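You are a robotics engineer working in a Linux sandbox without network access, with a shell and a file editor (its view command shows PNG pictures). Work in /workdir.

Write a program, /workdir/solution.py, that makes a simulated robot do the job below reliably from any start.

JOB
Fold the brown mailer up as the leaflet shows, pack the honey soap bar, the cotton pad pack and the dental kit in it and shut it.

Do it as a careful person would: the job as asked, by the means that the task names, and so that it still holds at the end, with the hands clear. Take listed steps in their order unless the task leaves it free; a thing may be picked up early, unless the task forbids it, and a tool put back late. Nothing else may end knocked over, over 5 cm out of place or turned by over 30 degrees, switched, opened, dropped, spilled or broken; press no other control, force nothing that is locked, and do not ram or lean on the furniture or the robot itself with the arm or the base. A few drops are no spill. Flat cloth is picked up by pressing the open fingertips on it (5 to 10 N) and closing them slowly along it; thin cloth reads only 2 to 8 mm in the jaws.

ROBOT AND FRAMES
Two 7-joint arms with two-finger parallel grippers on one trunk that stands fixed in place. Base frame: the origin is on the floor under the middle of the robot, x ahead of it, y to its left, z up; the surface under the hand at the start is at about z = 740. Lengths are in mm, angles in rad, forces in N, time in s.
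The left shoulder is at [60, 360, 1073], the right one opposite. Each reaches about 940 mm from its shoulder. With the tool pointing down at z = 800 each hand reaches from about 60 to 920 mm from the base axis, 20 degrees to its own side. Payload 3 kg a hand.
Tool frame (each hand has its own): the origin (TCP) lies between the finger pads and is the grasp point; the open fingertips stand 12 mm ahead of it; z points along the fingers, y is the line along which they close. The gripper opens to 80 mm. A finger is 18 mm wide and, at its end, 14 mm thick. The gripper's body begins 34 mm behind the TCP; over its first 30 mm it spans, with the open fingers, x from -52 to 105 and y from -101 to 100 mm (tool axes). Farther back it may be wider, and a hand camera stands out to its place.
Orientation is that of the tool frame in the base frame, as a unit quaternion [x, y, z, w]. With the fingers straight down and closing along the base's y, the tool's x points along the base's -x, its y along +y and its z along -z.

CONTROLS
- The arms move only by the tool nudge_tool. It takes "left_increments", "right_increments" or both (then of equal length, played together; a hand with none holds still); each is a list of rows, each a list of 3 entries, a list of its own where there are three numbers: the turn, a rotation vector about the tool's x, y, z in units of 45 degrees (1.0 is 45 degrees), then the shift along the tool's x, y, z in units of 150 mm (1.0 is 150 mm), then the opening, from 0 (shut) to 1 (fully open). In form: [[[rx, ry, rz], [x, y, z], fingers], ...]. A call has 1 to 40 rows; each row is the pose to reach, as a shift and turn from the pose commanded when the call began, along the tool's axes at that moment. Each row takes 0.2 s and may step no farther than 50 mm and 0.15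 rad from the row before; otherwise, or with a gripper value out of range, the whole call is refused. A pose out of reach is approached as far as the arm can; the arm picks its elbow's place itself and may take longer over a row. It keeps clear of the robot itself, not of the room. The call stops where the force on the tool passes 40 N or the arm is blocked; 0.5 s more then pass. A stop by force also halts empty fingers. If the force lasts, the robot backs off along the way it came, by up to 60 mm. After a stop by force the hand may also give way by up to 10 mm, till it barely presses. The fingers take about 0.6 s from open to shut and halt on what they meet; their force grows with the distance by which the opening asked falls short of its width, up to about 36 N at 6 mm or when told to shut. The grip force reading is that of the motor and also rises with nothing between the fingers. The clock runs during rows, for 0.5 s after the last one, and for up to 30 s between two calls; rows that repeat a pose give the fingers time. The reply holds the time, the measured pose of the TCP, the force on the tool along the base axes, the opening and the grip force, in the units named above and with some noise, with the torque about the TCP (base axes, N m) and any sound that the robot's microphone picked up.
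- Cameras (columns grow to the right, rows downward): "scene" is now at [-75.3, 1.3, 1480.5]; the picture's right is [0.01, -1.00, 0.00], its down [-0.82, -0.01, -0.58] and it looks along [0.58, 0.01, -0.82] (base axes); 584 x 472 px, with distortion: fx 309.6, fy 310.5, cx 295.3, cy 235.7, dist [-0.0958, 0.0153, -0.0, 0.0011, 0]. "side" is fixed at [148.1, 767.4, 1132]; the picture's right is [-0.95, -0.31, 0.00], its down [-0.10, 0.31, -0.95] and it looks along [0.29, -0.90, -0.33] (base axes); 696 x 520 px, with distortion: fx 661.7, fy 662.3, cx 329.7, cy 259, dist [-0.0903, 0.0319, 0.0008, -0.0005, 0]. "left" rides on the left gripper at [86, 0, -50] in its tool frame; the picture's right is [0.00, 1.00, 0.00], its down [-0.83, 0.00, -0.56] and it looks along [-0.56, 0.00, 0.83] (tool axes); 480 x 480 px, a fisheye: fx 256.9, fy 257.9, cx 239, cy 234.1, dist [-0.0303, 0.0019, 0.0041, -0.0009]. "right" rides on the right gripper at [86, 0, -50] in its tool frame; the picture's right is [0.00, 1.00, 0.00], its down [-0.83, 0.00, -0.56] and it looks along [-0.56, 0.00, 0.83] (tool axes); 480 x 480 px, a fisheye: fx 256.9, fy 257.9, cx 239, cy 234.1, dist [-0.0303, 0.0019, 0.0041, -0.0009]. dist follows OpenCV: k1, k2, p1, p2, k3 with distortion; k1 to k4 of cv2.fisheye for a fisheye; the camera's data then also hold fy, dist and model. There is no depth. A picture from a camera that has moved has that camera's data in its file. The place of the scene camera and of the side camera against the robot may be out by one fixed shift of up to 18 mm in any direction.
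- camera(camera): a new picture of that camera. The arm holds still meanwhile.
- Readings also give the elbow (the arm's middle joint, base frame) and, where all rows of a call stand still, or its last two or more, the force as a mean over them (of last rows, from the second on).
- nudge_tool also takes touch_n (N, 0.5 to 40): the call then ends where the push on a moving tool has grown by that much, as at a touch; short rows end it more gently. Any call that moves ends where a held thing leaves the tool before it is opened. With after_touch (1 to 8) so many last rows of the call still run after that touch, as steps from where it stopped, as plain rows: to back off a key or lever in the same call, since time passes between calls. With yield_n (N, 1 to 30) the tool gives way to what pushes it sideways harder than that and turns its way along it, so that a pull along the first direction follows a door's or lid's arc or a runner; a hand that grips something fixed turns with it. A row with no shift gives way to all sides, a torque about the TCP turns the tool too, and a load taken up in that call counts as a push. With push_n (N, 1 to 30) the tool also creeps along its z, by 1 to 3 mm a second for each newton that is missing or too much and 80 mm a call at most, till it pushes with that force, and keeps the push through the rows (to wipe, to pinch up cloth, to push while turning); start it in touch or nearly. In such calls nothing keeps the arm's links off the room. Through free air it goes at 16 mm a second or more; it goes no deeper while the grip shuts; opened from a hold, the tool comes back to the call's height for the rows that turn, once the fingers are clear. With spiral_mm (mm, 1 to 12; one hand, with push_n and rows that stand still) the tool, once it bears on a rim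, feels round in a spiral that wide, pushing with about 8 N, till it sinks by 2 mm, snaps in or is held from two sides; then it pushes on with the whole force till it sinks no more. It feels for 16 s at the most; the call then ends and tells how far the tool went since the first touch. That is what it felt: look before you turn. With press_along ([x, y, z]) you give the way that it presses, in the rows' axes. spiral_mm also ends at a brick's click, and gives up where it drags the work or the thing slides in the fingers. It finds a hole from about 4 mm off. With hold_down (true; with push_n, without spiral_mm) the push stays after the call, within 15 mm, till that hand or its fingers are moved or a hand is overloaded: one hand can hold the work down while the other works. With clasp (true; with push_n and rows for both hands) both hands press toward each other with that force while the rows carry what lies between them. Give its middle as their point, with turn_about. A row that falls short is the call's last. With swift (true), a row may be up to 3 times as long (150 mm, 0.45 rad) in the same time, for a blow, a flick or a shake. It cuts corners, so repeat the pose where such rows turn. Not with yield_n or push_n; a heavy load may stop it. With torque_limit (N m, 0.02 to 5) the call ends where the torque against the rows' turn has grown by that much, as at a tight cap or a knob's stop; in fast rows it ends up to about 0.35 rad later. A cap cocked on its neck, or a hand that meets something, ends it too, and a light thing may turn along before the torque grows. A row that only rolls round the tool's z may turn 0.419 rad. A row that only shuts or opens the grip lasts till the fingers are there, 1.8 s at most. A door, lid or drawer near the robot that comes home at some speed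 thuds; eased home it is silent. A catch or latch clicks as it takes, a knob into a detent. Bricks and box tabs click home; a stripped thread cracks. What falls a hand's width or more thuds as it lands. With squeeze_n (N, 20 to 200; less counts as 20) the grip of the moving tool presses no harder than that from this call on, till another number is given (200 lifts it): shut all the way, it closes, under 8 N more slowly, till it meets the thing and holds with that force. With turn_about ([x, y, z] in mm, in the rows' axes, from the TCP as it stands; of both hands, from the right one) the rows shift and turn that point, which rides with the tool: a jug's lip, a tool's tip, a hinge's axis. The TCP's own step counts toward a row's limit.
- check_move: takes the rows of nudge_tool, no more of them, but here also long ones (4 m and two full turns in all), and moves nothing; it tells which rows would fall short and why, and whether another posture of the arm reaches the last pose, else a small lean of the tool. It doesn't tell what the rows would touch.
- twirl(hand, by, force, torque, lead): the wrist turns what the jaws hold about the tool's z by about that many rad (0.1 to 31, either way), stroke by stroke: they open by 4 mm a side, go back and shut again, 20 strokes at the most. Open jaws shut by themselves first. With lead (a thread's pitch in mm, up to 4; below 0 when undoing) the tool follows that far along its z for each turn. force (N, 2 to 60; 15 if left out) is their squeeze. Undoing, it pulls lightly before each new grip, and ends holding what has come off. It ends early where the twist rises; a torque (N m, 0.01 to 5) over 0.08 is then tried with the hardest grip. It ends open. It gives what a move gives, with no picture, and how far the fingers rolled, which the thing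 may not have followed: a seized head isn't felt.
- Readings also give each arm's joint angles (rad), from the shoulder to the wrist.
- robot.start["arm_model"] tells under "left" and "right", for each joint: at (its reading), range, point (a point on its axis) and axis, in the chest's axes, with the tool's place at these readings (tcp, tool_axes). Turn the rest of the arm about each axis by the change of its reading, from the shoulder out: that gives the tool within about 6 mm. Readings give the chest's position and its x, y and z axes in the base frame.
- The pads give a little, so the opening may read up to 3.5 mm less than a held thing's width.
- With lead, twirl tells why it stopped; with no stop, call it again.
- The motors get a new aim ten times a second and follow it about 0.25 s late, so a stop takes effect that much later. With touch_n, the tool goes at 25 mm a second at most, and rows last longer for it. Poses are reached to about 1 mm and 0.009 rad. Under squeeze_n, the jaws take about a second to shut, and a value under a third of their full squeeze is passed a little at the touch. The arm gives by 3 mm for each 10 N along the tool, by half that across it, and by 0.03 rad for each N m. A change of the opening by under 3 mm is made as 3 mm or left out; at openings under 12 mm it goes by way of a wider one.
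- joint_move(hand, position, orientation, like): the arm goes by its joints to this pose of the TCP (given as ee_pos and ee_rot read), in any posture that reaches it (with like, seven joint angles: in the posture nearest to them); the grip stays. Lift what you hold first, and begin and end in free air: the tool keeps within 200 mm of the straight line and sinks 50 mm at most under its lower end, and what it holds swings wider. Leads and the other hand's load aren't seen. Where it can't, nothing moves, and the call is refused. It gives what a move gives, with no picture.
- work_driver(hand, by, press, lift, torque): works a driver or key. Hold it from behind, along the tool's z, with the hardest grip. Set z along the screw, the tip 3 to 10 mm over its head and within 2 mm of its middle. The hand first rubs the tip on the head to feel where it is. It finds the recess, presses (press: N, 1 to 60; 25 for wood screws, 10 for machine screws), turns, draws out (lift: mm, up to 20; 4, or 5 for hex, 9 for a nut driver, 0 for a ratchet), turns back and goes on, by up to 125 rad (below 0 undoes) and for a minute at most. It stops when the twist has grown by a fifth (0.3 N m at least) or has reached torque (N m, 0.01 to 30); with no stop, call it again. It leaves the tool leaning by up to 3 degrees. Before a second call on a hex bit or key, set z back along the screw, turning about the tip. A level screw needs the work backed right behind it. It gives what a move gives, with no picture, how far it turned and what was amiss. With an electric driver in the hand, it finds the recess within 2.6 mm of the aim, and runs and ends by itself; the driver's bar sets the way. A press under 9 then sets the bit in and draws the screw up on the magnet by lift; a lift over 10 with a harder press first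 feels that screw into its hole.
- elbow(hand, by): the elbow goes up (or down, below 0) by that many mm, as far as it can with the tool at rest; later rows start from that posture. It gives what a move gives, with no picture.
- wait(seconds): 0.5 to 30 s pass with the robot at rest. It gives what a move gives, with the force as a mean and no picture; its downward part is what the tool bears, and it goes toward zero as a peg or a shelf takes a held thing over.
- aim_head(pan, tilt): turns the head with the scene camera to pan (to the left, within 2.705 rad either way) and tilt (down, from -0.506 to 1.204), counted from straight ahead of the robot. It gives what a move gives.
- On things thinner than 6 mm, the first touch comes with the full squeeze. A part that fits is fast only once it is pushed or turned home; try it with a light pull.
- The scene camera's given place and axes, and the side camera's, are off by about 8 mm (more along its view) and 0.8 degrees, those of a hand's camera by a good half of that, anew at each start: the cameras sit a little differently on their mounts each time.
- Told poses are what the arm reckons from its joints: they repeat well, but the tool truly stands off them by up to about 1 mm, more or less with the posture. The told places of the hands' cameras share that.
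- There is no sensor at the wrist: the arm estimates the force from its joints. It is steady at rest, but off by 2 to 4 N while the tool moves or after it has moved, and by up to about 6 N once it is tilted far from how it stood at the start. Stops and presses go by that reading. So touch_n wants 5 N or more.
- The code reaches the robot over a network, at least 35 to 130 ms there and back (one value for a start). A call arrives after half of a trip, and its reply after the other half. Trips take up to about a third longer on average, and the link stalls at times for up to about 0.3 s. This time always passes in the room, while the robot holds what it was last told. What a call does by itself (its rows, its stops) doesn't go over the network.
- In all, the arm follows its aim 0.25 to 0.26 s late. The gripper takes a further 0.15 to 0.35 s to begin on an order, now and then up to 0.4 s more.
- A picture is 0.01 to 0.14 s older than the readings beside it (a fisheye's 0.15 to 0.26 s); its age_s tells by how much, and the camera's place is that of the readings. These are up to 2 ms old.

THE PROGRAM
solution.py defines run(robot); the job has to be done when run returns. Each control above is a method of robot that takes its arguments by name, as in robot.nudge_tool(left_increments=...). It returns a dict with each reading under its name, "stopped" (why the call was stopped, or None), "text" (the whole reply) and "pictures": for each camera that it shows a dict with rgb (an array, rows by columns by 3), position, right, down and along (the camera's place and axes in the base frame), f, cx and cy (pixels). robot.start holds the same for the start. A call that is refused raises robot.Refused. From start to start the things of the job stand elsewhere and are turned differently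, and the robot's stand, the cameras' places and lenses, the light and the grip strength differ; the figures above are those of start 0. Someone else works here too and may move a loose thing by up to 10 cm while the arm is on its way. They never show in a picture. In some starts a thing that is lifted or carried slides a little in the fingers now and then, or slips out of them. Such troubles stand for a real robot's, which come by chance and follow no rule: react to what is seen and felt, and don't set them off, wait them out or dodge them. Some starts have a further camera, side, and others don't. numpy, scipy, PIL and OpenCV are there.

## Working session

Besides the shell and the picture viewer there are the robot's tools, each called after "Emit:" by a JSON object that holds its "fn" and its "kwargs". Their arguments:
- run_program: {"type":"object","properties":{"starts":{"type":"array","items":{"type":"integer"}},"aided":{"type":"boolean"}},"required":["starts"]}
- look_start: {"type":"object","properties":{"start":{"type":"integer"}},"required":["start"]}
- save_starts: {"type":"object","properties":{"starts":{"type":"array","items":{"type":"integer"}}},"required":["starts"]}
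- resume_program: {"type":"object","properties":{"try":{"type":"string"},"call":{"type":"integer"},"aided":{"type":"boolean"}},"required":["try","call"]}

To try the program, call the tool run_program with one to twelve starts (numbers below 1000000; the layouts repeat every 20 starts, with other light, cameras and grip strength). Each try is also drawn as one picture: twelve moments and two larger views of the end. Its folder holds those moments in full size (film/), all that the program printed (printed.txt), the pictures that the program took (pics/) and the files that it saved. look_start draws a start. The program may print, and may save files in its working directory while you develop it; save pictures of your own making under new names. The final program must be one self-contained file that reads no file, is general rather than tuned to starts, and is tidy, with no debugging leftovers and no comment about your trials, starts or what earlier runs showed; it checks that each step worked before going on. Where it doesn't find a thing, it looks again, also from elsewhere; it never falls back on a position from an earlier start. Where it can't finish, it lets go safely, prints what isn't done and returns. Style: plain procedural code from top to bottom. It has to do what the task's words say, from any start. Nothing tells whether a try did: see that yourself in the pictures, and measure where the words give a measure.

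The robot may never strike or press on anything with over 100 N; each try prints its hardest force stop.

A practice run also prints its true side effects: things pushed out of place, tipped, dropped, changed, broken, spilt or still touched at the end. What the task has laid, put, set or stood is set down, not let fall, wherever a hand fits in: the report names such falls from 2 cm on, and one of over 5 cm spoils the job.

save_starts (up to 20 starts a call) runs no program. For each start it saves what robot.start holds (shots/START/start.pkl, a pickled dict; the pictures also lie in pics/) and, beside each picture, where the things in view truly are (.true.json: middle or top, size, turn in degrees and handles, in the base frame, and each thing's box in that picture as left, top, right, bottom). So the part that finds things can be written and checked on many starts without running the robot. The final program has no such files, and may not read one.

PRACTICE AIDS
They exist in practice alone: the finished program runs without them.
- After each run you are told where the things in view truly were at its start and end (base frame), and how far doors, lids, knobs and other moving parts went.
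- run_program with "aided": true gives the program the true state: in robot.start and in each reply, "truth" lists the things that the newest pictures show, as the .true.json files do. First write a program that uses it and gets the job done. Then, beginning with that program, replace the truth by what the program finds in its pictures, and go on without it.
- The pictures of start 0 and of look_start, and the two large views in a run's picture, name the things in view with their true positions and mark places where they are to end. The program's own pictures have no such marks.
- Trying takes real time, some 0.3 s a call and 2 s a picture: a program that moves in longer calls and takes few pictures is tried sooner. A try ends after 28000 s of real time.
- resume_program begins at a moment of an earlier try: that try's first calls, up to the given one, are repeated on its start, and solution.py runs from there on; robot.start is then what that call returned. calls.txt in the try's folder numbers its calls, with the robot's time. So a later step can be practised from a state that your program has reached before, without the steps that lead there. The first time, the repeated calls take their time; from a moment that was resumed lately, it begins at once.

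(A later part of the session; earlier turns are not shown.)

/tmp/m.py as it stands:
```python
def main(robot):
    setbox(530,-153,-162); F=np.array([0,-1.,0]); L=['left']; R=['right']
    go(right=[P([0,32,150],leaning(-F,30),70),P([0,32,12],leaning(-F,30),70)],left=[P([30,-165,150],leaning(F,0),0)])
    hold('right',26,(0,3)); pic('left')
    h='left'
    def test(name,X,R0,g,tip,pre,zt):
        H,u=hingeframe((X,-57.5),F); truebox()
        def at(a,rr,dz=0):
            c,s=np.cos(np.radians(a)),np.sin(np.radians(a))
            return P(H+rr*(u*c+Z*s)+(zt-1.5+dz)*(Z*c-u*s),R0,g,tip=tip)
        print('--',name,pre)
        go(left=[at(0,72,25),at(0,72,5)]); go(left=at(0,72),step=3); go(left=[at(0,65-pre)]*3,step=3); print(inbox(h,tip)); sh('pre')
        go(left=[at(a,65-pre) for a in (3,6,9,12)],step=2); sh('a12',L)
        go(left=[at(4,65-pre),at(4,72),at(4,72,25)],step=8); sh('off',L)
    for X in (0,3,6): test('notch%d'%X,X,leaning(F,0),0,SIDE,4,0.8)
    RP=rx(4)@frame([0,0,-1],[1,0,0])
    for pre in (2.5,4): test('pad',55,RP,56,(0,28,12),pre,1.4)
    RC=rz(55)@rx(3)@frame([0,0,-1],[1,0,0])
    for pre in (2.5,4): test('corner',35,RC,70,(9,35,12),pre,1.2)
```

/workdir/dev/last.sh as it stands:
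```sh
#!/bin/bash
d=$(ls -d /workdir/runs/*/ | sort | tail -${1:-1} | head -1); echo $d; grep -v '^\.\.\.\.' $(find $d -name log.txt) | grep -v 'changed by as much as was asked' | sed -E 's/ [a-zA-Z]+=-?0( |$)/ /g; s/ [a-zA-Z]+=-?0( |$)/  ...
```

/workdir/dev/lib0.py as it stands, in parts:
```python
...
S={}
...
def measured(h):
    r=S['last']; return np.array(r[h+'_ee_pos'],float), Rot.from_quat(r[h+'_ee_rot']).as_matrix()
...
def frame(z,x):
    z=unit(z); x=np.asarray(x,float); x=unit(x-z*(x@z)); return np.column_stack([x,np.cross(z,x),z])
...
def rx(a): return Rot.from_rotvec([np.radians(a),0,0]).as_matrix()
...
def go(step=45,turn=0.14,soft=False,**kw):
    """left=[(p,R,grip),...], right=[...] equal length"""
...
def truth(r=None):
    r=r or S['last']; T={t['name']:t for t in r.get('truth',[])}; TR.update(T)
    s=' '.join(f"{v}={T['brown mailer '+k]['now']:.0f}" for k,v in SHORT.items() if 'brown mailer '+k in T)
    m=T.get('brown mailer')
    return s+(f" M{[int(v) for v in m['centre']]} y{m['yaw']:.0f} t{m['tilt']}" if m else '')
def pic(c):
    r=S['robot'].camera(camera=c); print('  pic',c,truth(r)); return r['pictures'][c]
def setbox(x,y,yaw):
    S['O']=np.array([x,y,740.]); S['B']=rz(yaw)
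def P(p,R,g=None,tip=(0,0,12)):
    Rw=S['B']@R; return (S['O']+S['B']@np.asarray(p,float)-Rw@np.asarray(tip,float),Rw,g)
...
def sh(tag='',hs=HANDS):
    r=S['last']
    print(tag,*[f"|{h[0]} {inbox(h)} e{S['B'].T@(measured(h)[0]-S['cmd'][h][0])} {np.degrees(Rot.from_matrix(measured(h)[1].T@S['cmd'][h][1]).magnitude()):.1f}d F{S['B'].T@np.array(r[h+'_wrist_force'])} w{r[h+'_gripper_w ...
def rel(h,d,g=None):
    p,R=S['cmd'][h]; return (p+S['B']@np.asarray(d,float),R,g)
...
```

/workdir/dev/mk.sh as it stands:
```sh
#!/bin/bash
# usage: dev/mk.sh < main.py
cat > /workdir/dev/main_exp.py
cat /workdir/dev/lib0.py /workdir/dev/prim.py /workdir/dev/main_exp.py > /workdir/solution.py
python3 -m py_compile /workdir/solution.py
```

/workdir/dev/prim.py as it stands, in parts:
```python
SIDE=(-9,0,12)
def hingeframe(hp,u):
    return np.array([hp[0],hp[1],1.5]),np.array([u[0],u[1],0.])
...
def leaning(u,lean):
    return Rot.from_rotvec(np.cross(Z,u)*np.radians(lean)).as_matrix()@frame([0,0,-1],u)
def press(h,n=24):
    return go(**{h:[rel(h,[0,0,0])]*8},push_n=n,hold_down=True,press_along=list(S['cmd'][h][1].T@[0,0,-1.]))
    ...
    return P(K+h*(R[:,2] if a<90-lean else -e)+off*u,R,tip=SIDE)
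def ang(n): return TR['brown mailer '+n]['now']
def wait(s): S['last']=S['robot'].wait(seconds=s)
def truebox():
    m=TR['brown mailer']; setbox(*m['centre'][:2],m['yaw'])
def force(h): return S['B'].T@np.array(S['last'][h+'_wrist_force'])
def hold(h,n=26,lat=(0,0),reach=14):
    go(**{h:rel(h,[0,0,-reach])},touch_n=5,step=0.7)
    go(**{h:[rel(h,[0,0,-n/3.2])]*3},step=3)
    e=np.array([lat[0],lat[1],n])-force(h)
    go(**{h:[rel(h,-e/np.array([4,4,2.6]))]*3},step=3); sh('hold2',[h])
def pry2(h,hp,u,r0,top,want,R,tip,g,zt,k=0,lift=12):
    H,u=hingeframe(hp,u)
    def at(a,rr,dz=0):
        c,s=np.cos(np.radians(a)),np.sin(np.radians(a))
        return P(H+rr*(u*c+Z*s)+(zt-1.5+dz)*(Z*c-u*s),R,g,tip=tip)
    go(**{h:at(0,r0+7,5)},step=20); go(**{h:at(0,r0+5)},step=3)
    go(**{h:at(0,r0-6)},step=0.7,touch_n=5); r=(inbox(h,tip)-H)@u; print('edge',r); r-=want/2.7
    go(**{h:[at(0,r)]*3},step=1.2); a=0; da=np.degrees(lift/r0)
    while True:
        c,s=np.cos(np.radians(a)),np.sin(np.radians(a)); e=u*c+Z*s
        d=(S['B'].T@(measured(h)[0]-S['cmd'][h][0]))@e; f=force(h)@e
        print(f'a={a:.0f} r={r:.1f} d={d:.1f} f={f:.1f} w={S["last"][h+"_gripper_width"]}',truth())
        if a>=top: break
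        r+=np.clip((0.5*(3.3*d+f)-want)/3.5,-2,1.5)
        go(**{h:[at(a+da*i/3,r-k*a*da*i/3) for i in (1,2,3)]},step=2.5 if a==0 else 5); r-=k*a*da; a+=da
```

Emit:
{"fn": "resume_program", "kwargs": {"try": "024_start9", "call": 16, "aided": true}}

```text
start 9: the program ran to its end; ended at 96 s after 41 calls; force stops 0; side effects: welcome box is still touched; picture: runs/027_start9/film.png
truly, at the start (base frame, mm): brown mailer middle [530.0, -153.0, 741.0], turned -162.0 degrees; honey soap bar middle [510.0, 265.0, 753.0], turned 152.0 degrees; brown mailer inside top [531.0, -157.0, 743.0], turned -162.0 degrees; cotton pad pack middle [459.0, 199.0, 752.0], turned 145.0 degrees; dental kit middle [414.0, 141.0, 752.0], turned 140.0 degrees; brown mailer back wall middle [558.0, -239.0, 741.0], turned to -0.0 degrees (shut 90.0, open 0.0); brown mailer right outer wall middle [405.0, -194.0, 741.0], turned to -0.0 degrees (shut 90.0, open 0.0); brown mailer right back ear middle [443.0, -275.0, 741.0], turned to 0.0 degrees (shut 90.0, open 0.0); brown mailer right wall top middle [371.0, -205.0, 741.0], turned to 0.0 degrees (shut 90.0, open 0.0); brown mailer front wall middle [502.0, -68.0, 741.0], turned to 0.0 degrees (shut 90.0, open 0.0); brown mailer right front ear middle [388.0, -106.0, 741.0], turned to -0.0 degrees (shut 90.0, open 0.0); brown mailer right inner wall middle [338.0, -216.0, 741.0], turned to 0.0 degrees (shut 90.0, open 0.0); brown mailer right lid wing middle [480.0, -357.0, 741.0], turned to 0.0 degrees (shut 90.0, open 0.0); brown mailer lid middle [585.0, -323.0, 741.0], turned to -0.0 degrees (shut 90.0, open 0.0); welcome goods tray middle [464.0, 206.0, 744.0], turned 142.0 degrees; brown mailer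 left back ear middle [672.0, -200.0, 741.0], turned to 0.0 degrees (shut 90.0, open 0.0)
truly, at the end (base frame, mm): brown mailer middle [530.0, -152.0, 741.0], turned -162.0 degrees; honey soap bar middle [510.0, 265.0, 753.0], turned 152.0 degrees; brown mailer inside top [531.0, -156.0, 743.0], turned -162.0 degrees; cotton pad pack middle [459.0, 199.0, 752.0], turned 145.0 degrees; dental kit middle [414.0, 141.0, 752.0], turned 140.0 degrees; brown mailer tuck flap middle [611.0, -403.0, 742.0], turned to -0.0 degrees (shut 90.0, open 0.0); brown mailer front wall middle [510.0, -90.0, 773.0], turned to 76.3 degrees (shut 90.0, open 0.0); brown mailer lid middle [585.0, -322.0, 742.0], turned to 0.3 degrees (shut 90.0, open 0.0); brown mailer back wall middle [558.0, -238.0, 741.0], turned to -0.0 degrees (shut 90.0, open 0.0); brown mailer left front ear middle [624.0, -53.0, 772.0], turned to 0.0 degrees (shut 90.0, open 0.0); brown mailer right front ear middle [395.0, -128.0, 772.0], turned to 0.0 degrees (shut 90.0, open 0.0); brown mailer left outer wall middle [654.0, -112.0, 742.0], turned to 0.2 degrees (shut 90.0, open 0.0); brown mailer right outer wall middle [405.0, -193.0, 742.0], turned to 0.2 degrees (shut 90.0, open 0.0); brown mailer left lid wing middle [691.0, -288.0, 742.0], turned to 0.0 degrees (shut 90.0, open 0.0); brown mailer right lid wing middle [480.0, -357.0, 742.0], turned to 0.0 degrees (shut 90.0, open 0.0); brown mailer left back ear middle [672.0, -199.0, 742.0], turned to 0.0 degrees (shut 90.0, open 0.0)
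truly, parts that move: brown mailer back wall turns from 90 (shut) to 0 (open) degrees: -0 at the start, -0 to 0.1 on the way, -0 at the end; brown mailer right outer wall turns from 90 (shut) to 0 (open) degrees: -0 at the start, -0 to 0.4 on the way, 0.2 at the end; brown mailer right back ear turns from 90 (shut) to 0 (open) degrees: 0 at the start, 0 to 0 on the way, 0 at the end; brown mailer right wall top turns from 90 (shut) to 0 (open) degrees: 0 at the start, 0 to 0 on the way, 0 at the end; brown mailer front wall turns from 90 (shut) to 0 (open) degrees: 0 at the start, 0 to 76.4 on the way, 76.3 at the end; brown mailer right front ear turns from 90 (shut) to 0 (open) degrees: -0 at the start, -0 to -0 on the way, 0 at the end; brown mailer right inner wall turns from 90 (shut) to 0 (open) degrees: 0 at the start, 0 to 0 on the way, 0 at the end; brown mailer right lid wing turns from 90 (shut) to 0 (open) degrees: 0 at the start, 0 to 0 on the way, 0 at the end
```

```bash
cd /workdir && dev/last.sh | sed 's/F=76//; s/y-162 t0//; s/ w[67][0-9]//'
```

```text
/workdir/runs/027_start9/
in |l [0.8 -14.5 12.4] e[0.8 0.5 0.4] 0.4d F[-1.2 -2.7 0.2]  ro=0 M[530, -155, 742] 
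hold2 |l [0.5 -14.6 6.8] e[-0.3 0.9 10.7] 0.2d F[2.2 -8.8 22.6]  ro=0 M[530, -155, 741] 
y293 |l [0.6 -14.5 6.8] e[-0.3 1. 10.7] 0.2d F[2.1 -8.7 22.2] |r [0.3 262.8 3.9] e[0.3 -0.3 0.5] 0.3d F[-2.4 2.1 -1.4] w60  ro=0 M[530, -155, 741] 
y292 |l [0.6 -14.5 6.8] e[-0.3 1. 10.7] 0.2d F[2.3 -8.7 22.6] |r [0.3 262.5 3.6] e[0.3 0.4 0.2] 0.2d F[-1.8 3.8 -0.3] w61  ro=0 M[530, -155, 741] 
y291 |l [0.6 -14.5 6.8] e[-0.3 1. 10.7] 0.2d F[2.2 -9. 22.9] |r [0.2 262.4 4. ] e[0.2 1.3 0.6] 0.2d F[-1.6 3.6 -1. ] w61  ro=0 M[530, -155, 741] 
y290 |l [0.6 -14.5 6.8] e[-0.3 1. 10.7] 0.2d F[2.7 -9.5 23.2] |r [0.2 261.9 4. ] e[0.2 1.8 0.6] 0.2d F[-2. 5.9 -1. ] w62  ro=0 M[530, -155, 741] 
y289 |l [0.6 -14.5 6.8] e[-0.3 1. 10.7] 0.2d F[2.4 -9. 22.7] |r [0.2 261.6 3.8] e[0.2 2.5 0.4] 0.2d F[-4. 8.7 -0.7] w62  ro=0 M[530, -155, 741] 
y288 |l [0.6 -14.5 6.8] e[-0.3 1. 10.7] 0.2d F[2.2 -8.6 22.5] |r [0.2 261.6 4.8] e[0.2 3.5 1.4] 0.3d F[-2.6 11. 0.2] w62  ro=0 M[530, -155, 741] 
y287 |l [0.6 -14.5 6.8] e[-0.3 1. 10.7] 0.2d F[2.6 -9.2 23. ] |r [0.1 261.5 3.9] e[0.2 4.4 0.5] 0.2d F[-3.3 11.5 0.5] w63  ro=0 M[530, -155, 741] 
hold2 |l [-0. -14.3 7. ] e[-0.5 0.7 4.8] 0.4d F[0.1 -3.4 10.8]  ro=0 M[530, -155, 741] 
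y293 |l [-0. -14.3 7. ] e[-0.5 0.7 4.8] 0.4d F[0.4 -3.4 11. ] |r [-0.3 262.9 4. ] e[-0.3 -0.2 0.6] 0.3d F[-2.6 2.2 0.8] w60  ro=0 M[530, -155, 741] 
y292 |l [-0. -14.3 7. ] e[-0.5 0.7 4.8] 0.4d F[0.1 -3.3 10.8] |r [-0.3 262.4 3.9] e[-0.4 0.4 0.5] 0.2d F[-1.4 4.2 0.9] w61  ro=0 M[530, -155, 741] 
y291 |l [-0. -14.3 7. ] e[-0.5 0.7 4.8] 0.4d F[-0. -3.4 10.7] |r [-0.5 262.3 3.9] e[-0.5 1.2 0.5] 0.2d F[-1.4 5.2 0.9] w61  ro=0 M[530, -155, 741] 
y290 |l [-0.4 -15.3 6.8] e[-0.9 -0.2 4.7] 0.4d F[0.5 -5.5 11.6] |r [-0.3 261. 3.3] e[-0.3 0.9 -0.1] 0.2d F[-1.1 5.4 0.1] w61  ro=0 M[530, -154, 741] 
y289 |l [-0.4 -15.3 6.8] e[-0.9 -0.2 4.7] 0.4d F[0.5 -5.4 11.9] |r [-0.5 260.7 3.7] e[-0.5 1.6 0.3] 0.1d F[-0.3 6.5 -0.5] w62  ro=0 M[530, -153, 741] 
y288 |l [-0.5 -15.7 6.9] e[-0.9 -0.6 4.8] 0.4d F[0.3 -6.7 10.8] |r [-0.2 259.4 4.5] e[-0.2 1.3 1.1] 0.3d F[-2.4 7.8 0.3] w62  ro=0 M[530, -152, 741] 
y287 |l [-0.5 -15.7 6.9] e[-0.9 -0.6 4.8] 0.4d F[0.3 -6.9 10.6] |r [-0.2 259.2 4.3] e[-0.2 2.1 0.9] 0.2d F[-3.3 9.1 1.1] w62  ro=0 M[530, -152, 741] 
hold2 |l [-0.2 -15.4 6.6] e[-0.3 0.7 11.4] 0.5d F[2.6 -5.9 20.3] w0  ro=0 M[530, -152, 741] 
y293 |l [-0.2 -15.4 6.6] e[-0.3 0.7 11.4] 0.5d F[2.4 -5.7 20.2] w0 |r [-0. 263.1 3.9] e[-0. 0. 0.5] 0.2d F[-1.5 3.8 -0.5]  ro=0 M[530, -152, 741] 
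y292 |l [-0.2 -15.4 6.6] e[-0.3 0.7 11.4] 0.5d F[2.5 -6. 20.6] w0 |r [-0. 262.8 3.4] e[-0. 0.7 0. ] 0.2d F[-0.9 4.8 -0.7]  ro=0 M[530, -152, 741] 
y291 |l [-0.2 -15.4 6.6] e[-0.3 0.7 11.4] 0.5d F[2.5 -6. 20.3] w0 |r [-0.4 262.5 4.1] e[-0.4 1.4 0.7] 0.1d F[-0.3 6.8 -0.6]  ro=0 M[530, -152, 741] 
y290 |l [-0.2 -15.4 6.6] e[-0.3 0.7 11.4] 0.5d F[2.5 -6. 20.5] w0 |r [-0.4 262.5 3.6] e[-0.4 2.4 0.2] 0.1d F[-0.1 6.9 0.6]  ro=0 M[530, -152, 741] 
y289 |l [-0.2 -15.4 6.6] e[-0.3 0.7 11.4] 0.5d F[2.6 -6.2 20.3] w0 |r [-0.4 262.1 4.5] e[-0.4 3. 1.1] 0.2d F[-2.8 9.8 0.4]  ro=0 M[530, -152, 741] 
y288 |l [-0.2 -15.4 6.6] e[-0.3 0.7 11.4] 0.5d F[2.5 -6.4 20.6] w0 |r [-0.2 261.7 4.3] e[-0.2 3.6 0.9] 0.2d F[-2.3 11.7 0.4]  ro=0 M[530, -152, 741] 
y287 |l [-0.2 -15.4 6.6] e[-0.3 0.7 11.4] 0.5d F[2.4 -6.2 20.2] w0 |r [-0.2 261.4 4.2] e[-0.2 4.3 0.8] 0.2d F[-1.9 14.3 0.2]  ro=0 M[530, -152, 741] 
```

```bash
cd /workdir
python3 - <<'E'
s=open('/workdir/dev/prim.py').read()
a=s.index('def pry2(')
s=s[:a]+'''def defl(h): return S['B'].T@(measured(h)[0]-S['cmd'][h][0])
def pry2(h,hp,u,r0,top,want,R,tip,g,zt,k=0,lift=12):
    H,u=hingeframe(hp,u)
    def at(a,rr,dz=0):
        c,s=np.cos(np.radians(a)),np.sin(np.radians(a))
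        return P(H+rr*(u*c+Z*s)+(zt-1.5+dz)*(Z*c-u*s),R,g,tip=tip)
    go(**{h:at(0,r0+7,5)},step=20); go(**{h:at(0,r0+4)},step=3); r=r0+2; d=0
    for i in range(8):
        r-=np.clip((want-d)*1.2,0.5,2.5); go(**{h:at(0,r)},step=1.3); d=defl(h)@u
        if d>want-0.4: break
    a=0; da=np.degrees(lift/r0)
    while True:
        c,s=np.cos(np.radians(a)),np.sin(np.radians(a)); e=u*c+Z*s
        d=defl(h)@e; f=force(h)@e
        print(f'a {a:.0f} r {r:.1f} d {d:.1f} f {f:.1f}',truth())
        if a>=top: break
        r+=np.clip(d-want,-2,1.5)
        go(**{h:[at(a+da*i/3,r-k*a*da*i/3) for i in (1,2,3)]},step=2.5 if a==0 else 5); r-=k*a*da; a+=da
'''
open('/workdir/dev/prim.py','w').write(s)
E
dev/mk.sh <<'E'
def main(robot):
    setbox(530,-155,-162); F=np.array([0,-1.,0]); L=['left']; R=['right']
    RP=rx(-4)@frame([0,0,-1],[-1,0,0])
    go(right=[P([0,300,60],RP,60,(0,30,12))])
    go(left=[P([0,-70,120],leaning(F,25),70),P([0,-15,45],leaning(F,25),70),P([0,-15,12],leaning(F,25),70)]); sh('in',L)
    hold('left',26,(0,-3))
    pry2('right',(0,57.5),-F,235,45,2.6,RP,(0,30,12),60,1.1,k=0.004)
    go(right=rel('right',[0,80,0]),step=15); sh('rel',R); pic('scene')
E
```

```text
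(no output)
```

Emit:
{"fn": "resume_program", "kwargs": {"try": "024_start9", "call": 16, "aided": true}}

```text
start 9: the program ran to its end; ended at 75 s after 20 calls; force stops 1, the hardest at 40 N; side effects: welcome box is still touched; picture: runs/028_start9/film.png
truly, at the start (base frame, mm): brown mailer middle [530.0, -153.0, 741.0], turned -162.0 degrees; honey soap bar middle [510.0, 265.0, 753.0], turned 152.0 degrees; brown mailer inside top [531.0, -157.0, 743.0], turned -162.0 degrees; cotton pad pack middle [459.0, 199.0, 752.0], turned 145.0 degrees; dental kit middle [414.0, 141.0, 752.0], turned 140.0 degrees; brown mailer back wall middle [558.0, -239.0, 741.0], turned to -0.0 degrees (shut 90.0, open 0.0); brown mailer right outer wall middle [405.0, -194.0, 741.0], turned to -0.0 degrees (shut 90.0, open 0.0); brown mailer right back ear middle [443.0, -275.0, 741.0], turned to 0.0 degrees (shut 90.0, open 0.0); brown mailer right wall top middle [371.0, -205.0, 741.0], turned to 0.0 degrees (shut 90.0, open 0.0); brown mailer front wall middle [502.0, -68.0, 741.0], turned to 0.0 degrees (shut 90.0, open 0.0); brown mailer right front ear middle [388.0, -106.0, 741.0], turned to -0.0 degrees (shut 90.0, open 0.0); brown mailer right inner wall middle [338.0, -216.0, 741.0], turned to 0.0 degrees (shut 90.0, open 0.0); brown mailer right lid wing middle [480.0, -357.0, 741.0], turned to 0.0 degrees (shut 90.0, open 0.0); brown mailer lid middle [585.0, -323.0, 741.0], turned to -0.0 degrees (shut 90.0, open 0.0); welcome goods tray middle [464.0, 206.0, 744.0], turned 142.0 degrees; brown mailer left back ear middle [672.0, -200.0, 741.0], turned to 0.0 degrees (shut 90.0, open 0.0)
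truly, at the end (base frame, mm): brown mailer middle [530.0, -154.0, 741.0], turned -162.0 degrees; honey soap bar middle [510.0, 265.0, 753.0], turned 152.0 degrees; brown mailer inside top [531.0, -158.0, 743.0], turned -162.0 degrees; cotton pad pack middle [459.0, 199.0, 752.0], turned 145.0 degrees; dental kit middle [414.0, 141.0, 752.0], turned 140.0 degrees; brown mailer front wall middle [510.0, -92.0, 773.0], turned to 76.4 degrees (shut 90.0, open 0.0); brown mailer back wall middle [558.0, -240.0, 741.0], turned to -0.0 degrees (shut 90.0, open 0.0); brown mailer tuck flap middle [611.0, -405.0, 743.0], turned to 1.0 degrees (shut 90.0, open 0.0); brown mailer lid middle [585.0, -324.0, 742.0], turned to 0.4 degrees (shut 90.0, open 0.0); brown mailer right front ear middle [395.0, -130.0, 772.0], turned to 0.0 degrees (shut 90.0, open 0.0); brown mailer left front ear middle [624.0, -55.0, 772.0], turned to 0.0 degrees (shut 90.0, open 0.0); brown mailer right outer wall middle [405.0, -195.0, 742.0], turned to 0.3 degrees (shut 90.0, open 0.0); brown mailer left outer wall middle [654.0, -114.0, 742.0], turned to 0.3 degrees (shut 90.0, open 0.0); brown mailer right back ear middle [442.0, -276.0, 742.0], turned to 0.0 degrees (shut 90.0, open 0.0); brown mailer left back ear middle [672.0, -201.0, 742.0], turned to 0.0 degrees (shut 90.0, open 0.0); brown mailer right wall top middle [371.0, -206.0, 742.0], turned to -0.0 degrees (shut 90.0, open 0.0)
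truly, parts that move: brown mailer back wall turns from 90 (shut) to 0 (open) degrees: -0 at the start, -0 to 12.5 on the way, -0 at the end; brown mailer right outer wall turns from 90 (shut) to 0 (open) degrees: -0 at the start, -0 to 0.4 on the way, 0.3 at the end; brown mailer right back ear turns from 90 (shut) to 0 (open) degrees: 0 at the start, 0 to 0 on the way, 0 at the end; brown mailer right wall top turns from 90 (shut) to 0 (open) degrees: 0 at the start, 0 to 0 on the way, -0 at the end; brown mailer front wall turns from 90 (shut) to 0 (open) degrees: 0 at the start, 0 to 76.4 on the way, 76.4 at the end; brown mailer right front ear turns from 90 (shut) to 0 (open) degrees: -0 at the start, -0 to -0 on the way, 0 at the end; brown mailer right inner wall turns from 90 (shut) to 0 (open) degrees: 0 at the start, 0 to 0 on the way, 0 at the end; brown mailer right lid wing turns from 90 (shut) to 0 (open) degrees: 0 at the start, 0 to 0 on the way, 0 at the end
```

```bash
cd /workdir && dev/last.sh | sed 's/F=76//; s/y-162 t0//; s/ w[67][0-9]//'
```

```text
/workdir/runs/028_start9/
in |l [0.8 -14.5 12.4] e[0.8 0.5 0.4] 0.4d F[-1.2 -2.7 0.2]  ro=0 M[530, -155, 742] 
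hold2 |l [0.8 -14.7 6.8] e[-0.6 1. 11.1] 0.4d F[1.6 -5.2 22.3]  ro=0 M[530, -155, 741] 
a 0 r 231.4 d 2.7 f 8.8  ro=0 M[530, -155, 741] 
a 3 r 231.5 d 2.6 f 8.9  B=2 L=2 rw=0 M[530, -155, 741] 
a 6 r 231.4 d 2.6 f 8.1  B=3 L=4 T=1 M[530, -155, 741] 
a 9 r 231.3 d 2.7 f 5.7  B=5 L=6 T=2 M[530, -155, 741] 
a 12 r 231.3 d 2.4 f 7.9  B=6 L=7 T=3 M[530, -155, 741] 
a 15 r 230.9 d 2.1 f 8.7  B=7 L=10 T=4 M[530, -155, 741] 
a 18 r 230.2 d 2.6 f 7.2  B=9 L=11 T=4 M[530, -155, 741] 
a 20 r 230.0 d 2.4 f 8.1  B=10 L=13 T=5 M[530, -155, 741] 
a 23 r 229.6 d 2.6 f 6.2  B=12 L=14 T=6 M[530, -155, 741] 
a 26 r 229.3 d 2.2 f 7.1  B=12 L=17 T=6 M[530, -155, 741] 
NOTE stopped in row 1 (left hand): the force on the tool passed its limit at 40 N (the readings are from after the stop); the commanded pose is now the measured one
 ~~~~^^^^^^^^^^^^^^^^^^^^^^^^^^^^^^^^^^^^^^^^^^^^^^^^^^^^^^^^^^^^
 File "solution.py", line 141, in pry2
 go(**{h:[at(a+da*i/3,r-k*a*da*i/3) for i in (1,2,3)]},step=2.5 if a==0 else 5); r-=k*a*da; a+=da
 ~~^^^^^^^^^^^^^^^^^^^^^^^^^^^^^^^^^^^^^^^^^^^^^^^^^^^^^^^^^^^^^^^^^^^^^^^^^^^^
 File "solution.py", line 57, in go
 if not soft and not ('touch_n' in kw and 'as much as' in r['text']): raise Stop(r['stopped'])
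 ^^^^^^^^^^^^^^^^^^^^^^^^
<run_path>.Stop: stopped in row 1 (left hand): the force on the tool passed its limit at 40 N (the readings are from after the stop); the commanded pose is now the measured one

end |l [0.7 -14.6 7.1] e[-0.8 1.1 11.4] 0.3d F[-0.9 -3. 2.9] |r [-0.2 233.9 105.8] e[0. 0. 0.] 0.0d F[-1.3 -0. -0.9] w60  T=1 M[530, -154, 741] 
```

```bash
cd /workdir
dev/mk.sh <<'E'
def main(robot):
    setbox(530,-155,-162); F=np.array([0,-1.,0]); L=['left']; R=['right']
    RP=rx(-4)@frame([0,0,-1],[-1,0,0]); T=(0,30,12); h='right'
    go(right=[P([0,300,60],RP,60,T)])
    go(left=[P([0,-70,120],leaning(F,25),70),P([0,-15,45],leaning(F,25),70)])
    H,u=hingeframe((0,57.5),-F)
    def at(a,rr,dz=0):
        c,s=np.cos(np.radians(a)),np.sin(np.radians(a))
        return P(H+rr*(u*c+Z*s)+(-0.4+dz)*(Z*c-u*s),RP,60,tip=T)
    for name,n,lean,Y,g,hd in (('pos22',26,25,-15,70,0),('hd',24,25,-15,70,1),('vert',24,0,25,70,0),('pos22b',26,25,5,70,0),('closed',26,25,5,0,0),('low',16,25,5,70,0)):
      for rep in range(2):
        go(left=rel('left',[0,0,20]),right=rel(h,[0,15,5])); truebox()
        go(left=[P([0,Y,11],leaning(F,lean),g)]*3,right=at(0,242,5))
        if hd: press('left',n)
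        else:
            go(left=rel('left',[0,0,-14]),touch_n=5,step=0.7); go(left=[rel('left',[0,-1,-n/2.4])]*3,step=3)
        go(right=at(0,239),step=3); r=237; want=2.2
        try:
            for i in range(8):
                d=defl(h)@u; r-=np.clip((want-d)*1.2,0.5,2.5); go(right=at(0,r),step=1.3)
                if defl(h)@u>want-0.4: break
            out=[]
            for c in range(3):
                go(right=[at(a,r-0.004*a*a) for a in range(1,16)],step=5); out.append((ang('lid'),force('left')[2].round()))
                go(right=[at(a,r-0.004*a*a) for a in range(14,0,-1)],step=5)
            print(name,'ok',out,truth())
        except Stop as e: print(name,'STOP',out,str(e)[:30],truth()); S['cmd']['left']=measured('left')
E
```

```text
(no output)
```

Emit:
{"fn": "resume_program", "kwargs": {"try": "024_start9", "call": 16, "aided": true}}

```text
start 9: the program ran to its end; ended at 54 s after 3 calls; force stops 0; side effects: none; picture: runs/029_start9/film.png
truly, at the start (base frame, mm): brown mailer middle [530.0, -153.0, 741.0], turned -162.0 degrees; honey soap bar middle [510.0, 265.0, 753.0], turned 152.0 degrees; brown mailer inside top [531.0, -157.0, 743.0], turned -162.0 degrees; cotton pad pack middle [459.0, 199.0, 752.0], turned 145.0 degrees; dental kit middle [414.0, 141.0, 752.0], turned 140.0 degrees; brown mailer back wall middle [558.0, -239.0, 741.0], turned to -0.0 degrees (shut 90.0, open 0.0); brown mailer right outer wall middle [405.0, -194.0, 741.0], turned to -0.0 degrees (shut 90.0, open 0.0); brown mailer right back ear middle [443.0, -275.0, 741.0], turned to 0.0 degrees (shut 90.0, open 0.0); brown mailer right wall top middle [371.0, -205.0, 741.0], turned to 0.0 degrees (shut 90.0, open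 0.0); brown mailer front wall middle [502.0, -68.0, 741.0], turned to 0.0 degrees (shut 90.0, open 0.0); brown mailer right front ear middle [388.0, -106.0, 741.0], turned to -0.0 degrees (shut 90.0, open 0.0); brown mailer right inner wall middle [338.0, -216.0, 741.0], turned to 0.0 degrees (shut 90.0, open 0.0); brown mailer right lid wing middle [480.0, -357.0, 741.0], turned to 0.0 degrees (shut 90.0, open 0.0); brown mailer lid middle [585.0, -323.0, 741.0], turned to -0.0 degrees (shut 90.0, open 0.0); welcome goods tray middle [464.0, 206.0, 744.0], turned 142.0 degrees; brown mailer left back ear middle [672.0, -200.0, 741.0], turned to 0.0 degrees (shut 90.0, open 0.0)
truly, at the end (base frame, mm): brown mailer middle [530.0, -155.0, 742.0], turned -162.0 degrees; honey soap bar middle [510.0, 265.0, 753.0], turned 152.0 degrees; brown mailer inside top [531.0, -159.0, 743.0], turned -162.0 degrees; cotton pad pack middle [459.0, 199.0, 752.0], turned 145.0 degrees; dental kit middle [414.0, 141.0, 752.0], turned 140.0 degrees; brown mailer front wall middle [510.0, -93.0, 773.0], turned to 76.4 degrees (shut 90.0, open 0.0); brown mailer tuck flap middle [612.0, -405.0, 741.0], turned to 0.0 degrees (shut 90.0, open 0.0); brown mailer back wall middle [558.0, -240.0, 742.0], turned to -0.0 degrees (shut 90.0, open 0.0); brown mailer lid middle [586.0, -324.0, 742.0], turned to 0.0 degrees (shut 90.0, open 0.0); brown mailer right front ear middle [396.0, -131.0, 772.0], turned to 0.0 degrees (shut 90.0, open 0.0); brown mailer left front ear middle [625.0, -56.0, 772.0], turned to 0.0 degrees (shut 90.0, open 0.0); brown mailer right outer wall middle [406.0, -195.0, 742.0], turned to 0.4 degrees (shut 90.0, open 0.0); brown mailer left outer wall middle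 [655.0, -114.0, 742.0], turned to 0.3 degrees (shut 90.0, open 0.0); brown mailer right lid wing middle [480.0, -359.0, 742.0], turned to 0.0 degrees (shut 90.0, open 0.0); brown mailer left lid wing middle [691.0, -290.0, 742.0], turned to 0.0 degrees (shut 90.0, open 0.0); brown mailer right back ear middle [443.0, -276.0, 742.0], turned to 0.0 degrees (shut 90.0, open 0.0)
truly, parts that move: brown mailer back wall turns from 90 (shut) to 0 (open) degrees: -0 at the start, -0 to -0 on the way, -0 at the end; brown mailer right outer wall turns from 90 (shut) to 0 (open) degrees: -0 at the start, -0 to 0.4 on the way, 0.4 at the end; brown mailer right back ear turns from 90 (shut) to 0 (open) degrees: 0 at the start, 0 to 0 on the way, 0 at the end; brown mailer right wall top turns from 90 (shut) to 0 (open) degrees: 0 at the start, 0 to 0 on the way, 0 at the end; brown mailer front wall turns from 90 (shut) to 0 (open) degrees: 0 at the start, 0 to 76.4 on the way, 76.4 at the end; brown mailer right front ear turns from 90 (shut) to 0 (open) degrees: -0 at the start, -0 to -0 on the way, 0 at the end; brown mailer right inner wall turns from 90 (shut) to 0 (open) degrees: 0 at the start, 0 to 0 on the way, 0 at the end; brown mailer right lid wing turns from 90 (shut) to 0 (open) degrees: 0 at the start, 0 to 0 on the way, 0 at the end
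```

```bash
cd /workdir && dev/last.sh | sed 's/F=76//; s/y-162 t0//; s/ w[67][0-9]//; s/np.float64//g' | grep -v NOTE
```

```text
/workdir/runs/029_start9/
Traceback (most recent call last):
 File "solution.py", line 87, in run
 try: main(robot)
 ~~~~^^^^^^^
 File "solution.py", line 153, in main
 go(left=rel('left',[0,0,20]),right=rel(h,[0,15,5])); truebox()
 ~~~~~~~^^
 File "solution.py", line 117, in truebox
 m=TR['brown mailer']; setbox(*m['centre'][:2],m['yaw'])
 ~~^^^^^^^^^^^^^^^^
KeyError: 'brown mailer'

end |l [0.9 -14.5 65.1] e[0.9 0.5 0.1] 0.3d F[-1.4 -2.3 -0.8] |r [-0.3 284.9 67.1] e[-0.3 -0.1 0. ] 0.3d F[-1.1 1.9 0.8] w60  ro=0 M[530, -155, 742] 
```

```bash
cd /workdir && sed -i "s/^def truebox():/def truebox():\n    truth()/; s/^def ang(n): return/def ang(n): truth(); return/" dev/prim.py && cp dev/main_exp.py /tmp/m.py && dev/mk.sh < /tmp/m.py
```

```text
(no output)
```

Emit:
{"fn": "resume_program", "kwargs": {"try": "024_start9", "call": 16, "aided": true}}

```text
start 9: the program ran to its end; ended at 416 s after 156 calls; force stops 0; side effects: welcome box is still touched; welcome box flap is still touched; picture: runs/030_start9/film.png
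truly, at the start (base frame, mm): brown mailer middle [530.0, -153.0, 741.0], turned -162.0 degrees; honey soap bar middle [510.0, 265.0, 753.0], turned 152.0 degrees; brown mailer inside top [531.0, -157.0, 743.0], turned -162.0 degrees; cotton pad pack middle [459.0, 199.0, 752.0], turned 145.0 degrees; dental kit middle [414.0, 141.0, 752.0], turned 140.0 degrees; brown mailer back wall middle [558.0, -239.0, 741.0], turned to -0.0 degrees (shut 90.0, open 0.0); brown mailer right outer wall middle [405.0, -194.0, 741.0], turned to -0.0 degrees (shut 90.0, open 0.0); brown mailer right back ear middle [443.0, -275.0, 741.0], turned to 0.0 degrees (shut 90.0, open 0.0); brown mailer right wall top middle [371.0, -205.0, 741.0], turned to 0.0 degrees (shut 90.0, open 0.0); brown mailer front wall middle [502.0, -68.0, 741.0], turned to 0.0 degrees (shut 90.0, open 0.0); brown mailer right front ear middle [388.0, -106.0, 741.0], turned to -0.0 degrees (shut 90.0, open 0.0); brown mailer right inner wall middle [338.0, -216.0, 741.0], turned to 0.0 degrees (shut 90.0, open 0.0); brown mailer right lid wing middle [480.0, -357.0, 741.0], turned to 0.0 degrees (shut 90.0, open 0.0); brown mailer lid middle [585.0, -323.0, 741.0], turned to -0.0 degrees (shut 90.0, open 0.0); welcome goods tray middle [464.0, 206.0, 744.0], turned 142.0 degrees; brown mailer left back ear middle [672.0, -200.0, 741.0], turned to 0.0 degrees (shut 90.0, open 0.0)
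truly, at the end (base frame, mm): brown mailer middle [528.0, -150.0, 741.0], turned -162.0 degrees; honey soap bar middle [510.0, 265.0, 753.0], turned 152.0 degrees; brown mailer inside top [530.0, -154.0, 743.0], turned -162.0 degrees; cotton pad pack middle [459.0, 199.0, 752.0], turned 145.0 degrees; dental kit middle [414.0, 141.0, 752.0], turned 140.0 degrees; brown mailer tuck flap middle [611.0, -400.0, 746.0], turned to 1.7 degrees (shut 90.0, open 0.0); brown mailer front wall middle [508.0, -88.0, 773.0], turned to 75.4 degrees (shut 90.0, open 0.0); brown mailer lid middle [585.0, -320.0, 743.0], turned to 1.2 degrees (shut 90.0, open 0.0); brown mailer back wall middle [557.0, -236.0, 742.0], turned to 0.3 degrees (shut 90.0, open 0.0); brown mailer left outer wall middle [653.0, -109.0, 742.0], turned to 0.0 degrees (shut 90.0, open 0.0); brown mailer right outer wall middle [404.0, -192.0, 742.0], turned to 0.0 degrees (shut 90.0, open 0.0); brown mailer left front ear middle [622.0, -50.0, 772.0], turned to -0.0 degrees (shut 90.0, open 0.0); brown mailer right front ear middle [394.0, -126.0, 772.0], turned to -0.0 degrees (shut 90.0, open 0.0); brown mailer right lid wing middle [479.0, -355.0, 744.0], turned to 1.3 degrees (shut 90.0, open 0.0); brown mailer left lid wing middle [690.0, -285.0, 744.0], turned to 1.3 degrees (shut 90.0, open 0.0); brown mailer left back ear middle [671.0, -196.0, 742.0], turned to 0.0 degrees (shut 90.0, open 0.0)
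truly, parts that move: brown mailer back wall turns from 90 (shut) to 0 (open) degrees: -0 at the start, -0 to 8.6 on the way, 0.3 at the end; brown mailer right outer wall turns from 90 (shut) to 0 (open) degrees: -0 at the start, -0 to 0.4 on the way, 0 at the end; brown mailer right back ear turns from 90 (shut) to 0 (open) degrees: 0 at the start, 0 to 0 on the way, 0 at the end; brown mailer right wall top turns from 90 (shut) to 0 (open) degrees: 0 at the start, 0 to 0 on the way, 0 at the end; brown mailer front wall turns from 90 (shut) to 0 (open) degrees: 0 at the start, 0 to 76.4 on the way, 75.4 at the end; brown mailer right front ear turns from 90 (shut) to 0 (open) degrees: -0 at the start, -0 to -0 on the way, -0 at the end; brown mailer right inner wall turns from 90 (shut) to 0 (open) degrees: 0 at the start, 0 to 0 on the way, 0 at the end; brown mailer right lid wing turns from 90 (shut) to 0 (open) degrees: 0 at the start, 0 to 1.4 on the way, 1.3 at the end
```

```bash
cd /workdir && dev/last.sh | sed 's/F=76//; s/y-162 t0//; s/ w[67][0-9]//; s/np.float64//g' | grep -v NOTE
```

```text
/workdir/runs/030_start9/
pos22 ok [(9.2, (22.0)), (9.3, (22.0)), (-0.4, (22.0))]  T=1 M[530, -155, 741] 
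pos22 ok [(8.7, (21.0)), (9.0, (21.0)), (-0.3, (20.0))]  T=1 lw=1 rw=1 M[530, -154, 741] 
hd ok [(8.9, (23.0)), (9.2, (23.0)), (9.0, (23.0))]  L=1 T=2 lw=1 rw=1 M[531, -155, 741] 
SHORT left [-1.2 -0.1 -12. ] 0.006274114030162084 [0.389, 0.855, 0.384, 1.906, -0.328, 0.068, -0.342]
hd ok [(9.4, (23.0)), (9.3, (23.0)), (9.6, (23.0))]  L=1 T=2 lw=1 rw=1 M[531, -155, 741] 
SHORT left [-1.4 0.1 -13. ] 0.011628408243846176 [0.382, 0.859, 0.389, 1.906, -0.325, 0.066, -0.34]
vert ok [(9.5, (18.0)), (9.3, (18.0)), (9.6, (18.0))]  L=2 T=2 lw=1 rw=1 M[530, -155, 741] 
vert ok [(9.7, (18.0)), (9.5, (18.0)), (9.7, (18.0))] F=75 L=2 T=2 lw=1 rw=1 M[531, -155, 741] 
pos22b ok [(9.4, (20.0)), (9.6, (20.0)), (9.1, (19.0))] F=75 L=1 T=2 lw=1 rw=1 M[530, -154, 741] 
pos22b ok [(9.1, (21.0)), (9.3, (21.0)), (9.0, (20.0))] F=75 L=1 T=2 lw=1 rw=1 M[530, -154, 741] 
closed ok [(9.5, (22.0)), (8.9, (21.0)), (9.4, (21.0))] F=75 L=1 T=2 lw=1 rw=1 M[530, -153, 741] 
closed ok [(9.2, (22.0)), (9.5, (22.0)), (9.4, (21.0))] F=75 L=1 T=2 lw=1 rw=1 M[530, -153, 741] 
low ok [(8.7, (14.0)), (8.5, (14.0)), (8.7, (14.0))] F=75 L=1 T=2 lw=1 rw=1 M[529, -151, 741] 
low ok [(8.6, (12.0)), (8.8, (12.0)), (8.8, (12.0))] F=75 L=1 T=2 lw=1 rw=1 M[528, -150, 741] 
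```

```bash
cd /workdir
dev/mk.sh <<'E'
def main(robot):
    setbox(530,-155,-162); F=np.array([0,-1.,0]); L=['left']; R=['right']
    RP=rx(-4)@frame([0,0,-1],[-1,0,0])
    go(right=[P([0,300,60],RP,60,(0,30,12))])
    go(left=[P([0,-70,120],leaning(F,25),70),P([0,-15,45],leaning(F,25),70),P([0,-15,12],leaning(F,25),70)]); sh('in',L)
    hold('left',26,(0,-3))
    pry2('right',(0,57.5),-F,235,42,2.2,RP,(0,30,12),60,1.1,k=0.004,lift=20)
    go(right=rel('right',[0,110,0]),step=15); sh('rel',R)
    def b(Y,z): return P([0,Y,z],leaning(-F,min(58,28.5+np.degrees(np.arcsin(min(1,(z-4)/130))))),0,SIDE)
    go(right=[b(320,60),b(305,16)])
    for Y,z in ((280,20),(268,60),(250,100),(222,135),(190,130),(160,100),(135,70),(110,58),(85,56),(60,55),(40,52),(26,45)):
        go(right=b(Y,z),step=12); sh(f'{Y},{z}',R)
    sh('end'); pic('scene'); pic('side'); wait(15)
    go(right=[b(60,55),b(110,58)],step=15); sh('rest',R)
E
```

```text
(no output)
```

Emit:
{"fn": "resume_program", "kwargs": {"try": "024_start9", "call": 16, "aided": true}}

```text
start 9: the program ran to its end; ended at 118 s after 36 calls; force stops 0; side effects: welcome box is still touched; picture: runs/031_start9/film.png
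truly, at the start (base frame, mm): brown mailer middle [530.0, -153.0, 741.0], turned -162.0 degrees; honey soap bar middle [510.0, 265.0, 753.0], turned 152.0 degrees; brown mailer inside top [531.0, -157.0, 743.0], turned -162.0 degrees; cotton pad pack middle [459.0, 199.0, 752.0], turned 145.0 degrees; dental kit middle [414.0, 141.0, 752.0], turned 140.0 degrees; brown mailer back wall middle [558.0, -239.0, 741.0], turned to -0.0 degrees (shut 90.0, open 0.0); brown mailer right outer wall middle [405.0, -194.0, 741.0], turned to -0.0 degrees (shut 90.0, open 0.0); brown mailer right back ear middle [443.0, -275.0, 741.0], turned to 0.0 degrees (shut 90.0, open 0.0); brown mailer right wall top middle [371.0, -205.0, 741.0], turned to 0.0 degrees (shut 90.0, open 0.0); brown mailer front wall middle [502.0, -68.0, 741.0], turned to 0.0 degrees (shut 90.0, open 0.0); brown mailer right front ear middle [388.0, -106.0, 741.0], turned to -0.0 degrees (shut 90.0, open 0.0); brown mailer right inner wall middle [338.0, -216.0, 741.0], turned to 0.0 degrees (shut 90.0, open 0.0); brown mailer right lid wing middle [480.0, -357.0, 741.0], turned to 0.0 degrees (shut 90.0, open 0.0); brown mailer lid middle [585.0, -323.0, 741.0], turned to -0.0 degrees (shut 90.0, open 0.0); welcome goods tray middle [464.0, 206.0, 744.0], turned 142.0 degrees; brown mailer left back ear middle [672.0, -200.0, 741.0], turned to 0.0 degrees (shut 90.0, open 0.0)
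truly, at the end (base frame, mm): brown mailer middle [530.0, -155.0, 741.0], turned -162.0 degrees; honey soap bar middle [510.0, 265.0, 753.0], turned 152.0 degrees; brown mailer inside top [532.0, -159.0, 743.0], turned -162.0 degrees; cotton pad pack middle [459.0, 199.0, 752.0], turned 145.0 degrees; dental kit middle [414.0, 141.0, 752.0], turned 140.0 degrees; brown mailer front wall middle [510.0, -93.0, 773.0], turned to 76.4 degrees (shut 90.0, open 0.0); brown mailer back wall middle [558.0, -241.0, 741.0], turned to -0.0 degrees (shut 90.0, open 0.0); brown mailer lid middle [586.0, -325.0, 742.0], turned to 0.2 degrees (shut 90.0, open 0.0); brown mailer right front ear middle [396.0, -131.0, 772.0], turned to 0.0 degrees (shut 90.0, open 0.0); brown mailer left front ear middle [625.0, -56.0, 772.0], turned to 0.0 degrees (shut 90.0, open 0.0); brown mailer right outer wall middle [406.0, -196.0, 742.0], turned to 0.3 degrees (shut 90.0, open 0.0); brown mailer left outer wall middle [655.0, -114.0, 742.0], turned to 0.3 degrees (shut 90.0, open 0.0); brown mailer right lid wing middle [480.0, -359.0, 742.0], turned to -0.1 degrees (shut 90.0, open 0.0); brown mailer left lid wing middle [691.0, -291.0, 742.0], turned to -0.1 degrees (shut 90.0, open 0.0); brown mailer right back ear middle [443.0, -277.0, 742.0], turned to 0.0 degrees (shut 90.0, open 0.0); brown mailer left back ear middle [673.0, -202.0, 742.0], turned to 0.0 degrees (shut 90.0, open 0.0)
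truly, parts that move: brown mailer back wall turns from 90 (shut) to 0 (open) degrees: -0 at the start, -0 to 10 on the way, -0 at the end; brown mailer right outer wall turns from 90 (shut) to 0 (open) degrees: -0 at the start, -0 to 0.4 on the way, 0.3 at the end; brown mailer right back ear turns from 90 (shut) to 0 (open) degrees: 0 at the start, 0 to 0 on the way, 0 at the end; brown mailer right wall top turns from 90 (shut) to 0 (open) degrees: 0 at the start, 0 to 0 on the way, -0 at the end; brown mailer front wall turns from 90 (shut) to 0 (open) degrees: 0 at the start, 0 to 76.4 on the way, 76.4 at the end; brown mailer right front ear turns from 90 (shut) to 0 (open) degrees: -0 at the start, -0 to -0 on the way, 0 at the end; brown mailer right inner wall turns from 90 (shut) to 0 (open) degrees: 0 at the start, 0 to 0 on the way, 0 at the end; brown mailer right lid wing turns from 90 (shut) to 0 (open) degrees: 0 at the start, -0.1 to 0 on the way, -0.1 at the end
```

```bash
cd /workdir && dev/last.sh | sed 's/F=76//; s/y-162 t0//; s/ w[67][0-9]//; s/np.float64//g'
```

```text
/workdir/runs/031_start9/
in |l [0.8 -14.5 12.4] e[0.8 0.5 0.4] 0.4d F[-1.2 -2.7 0.2]  ro=0 M[530, -155, 742] 
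hold2 |l [0.8 -14.7 6.8] e[-0.6 1. 11.1] 0.4d F[1.6 -5.2 22.3]  ro=0 M[530, -155, 741] 
a 0 r 232.1 d 2.0 f 9.0  ro=0 M[530, -155, 741] 
a 5 r 231.9 d 2.2 f 7.5  B=2 L=3 rw=0 M[530, -155, 741] 
a 10 r 231.8 d 2.1 f 6.9  B=5 L=6 T=2 M[530, -155, 741] 
a 15 r 231.5 d 2.0 f 7.1  B=7 L=9 T=3 M[530, -155, 741] 
a 20 r 231.0 d 2.0 f 6.2  B=10 L=12 T=4 M[530, -155, 741] 
a 24 r 230.4 d -0.3 f 2.5  T=1 M[530, -155, 741] 
a 29 r 227.9 d -0.0 f 0.8  T=1 M[530, -155, 741] 
a 34 r 225.3 d 0.5 f 1.6  T=1 M[530, -155, 741] 
a 39 r 223.0 d -0.1 f 0.9  T=1 M[530, -155, 741] 
a 44 r 220.2 d 0.3 f 1.1  lt=-0 M[530, -155, 741] 
rel |r [-0. 296.2 156.1] e[-0. -0.4 0.2] 0.4d F[-2.6 0.1 0.5]  T=1 rt=-0 M[530, -155, 741] 
280,20 |r [-0.3 286.3 14.7] e[-0.4 -0.9 -0.1] 0.3d F[-2.3 2.7 0.5] w0  T=1 M[530, -155, 741] 
268,60 |r [-0.9 272.7 52.6] e[-0.9 -0.6 -0.2] 0.2d F[-0.8 1.5 -0.4] w0  T=1 M[530, -155, 741] 
250,100 |r [-0. 254.7 92. ] e[-0.1 -0.1 -0.3] 0.3d F[-2.1 1.3 -1.2] w0  T=1 M[530, -155, 741] 
222,135 |r [-0.4 227.1 127.1] e[-0.4 0.3 -0.2] 0.2d F[0.1 1.2 -1.4] w0  T=1 M[530, -155, 741] 
190,130 |r [-0.3 195. 121.9] e[-0.3 0.2 -0.4] 0.2d F[0.7 2.6 -0.2] w0  T=1 M[530, -155, 741] 
160,100 |r [-0.2 164.1 91.9] e[-0.2 -0.6 -0.4] 0.2d F[-0.5 1.2 1.3] w0  T=1 M[530, -155, 741] 
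135,70 |r [-0.3 139.8 62.7] e[-0.3 -0. 0.4] 0.2d F[-0. 2.5 0. ] w0  T=1 M[530, -155, 741] 
110,58 |r [0.2 115.2 50.9] e[0.2 -0.1 0.1] 0.2d F[-0.7 2.2 0.2] w0  ro=0 M[530, -155, 741] 
85,56 |r [-0.1 90.7 48.9] e[-0.1 0.2 -0.1] 0.3d F[-0.8 3.2 -0.4] w0  ro=0 M[530, -155, 741] 
60,55 |r [0.5 65.2 47.8] e[0.4 -0.4 -0.2] 0.6d F[-0.8 1.1 0.3] w0  ro=0 M[530, -155, 741] 
40,52 |r [0.9 45.5 45.5] e[0.8 -0.3 0.3] 0.5d F[-0.3 2.3 -1.7] w0  lt=-0 M[530, -155, 741] 
26,45 |r [0.3 32.2 38.4] e[0.3 0.1 -0. ] 0.6d F[-1.4 1.5 0.1] w0  lt=-0 M[530, -155, 741] 
end |l [0.7 -14.4 6.8] e[-0.7 1.2 11.1] 0.3d F[1.6 -4.3 22.1] |r [0.3 32.2 38.4] e[0.3 0.1 -0. ] 0.6d F[-1.4 1.5 0.1] w0  lt=-0 M[530, -155, 741] 
 pic scene  lt=-0 M[530, -155, 741] 
 pic side  lt=-0 M[530, -155, 741] 
rest |r [-0. 115.8 50.6] e[-0.1 0.4 -0.2] 0.4d F[-0.9 -0.1 -2.4] w0  ro=0 M[530, -155, 741] 
```

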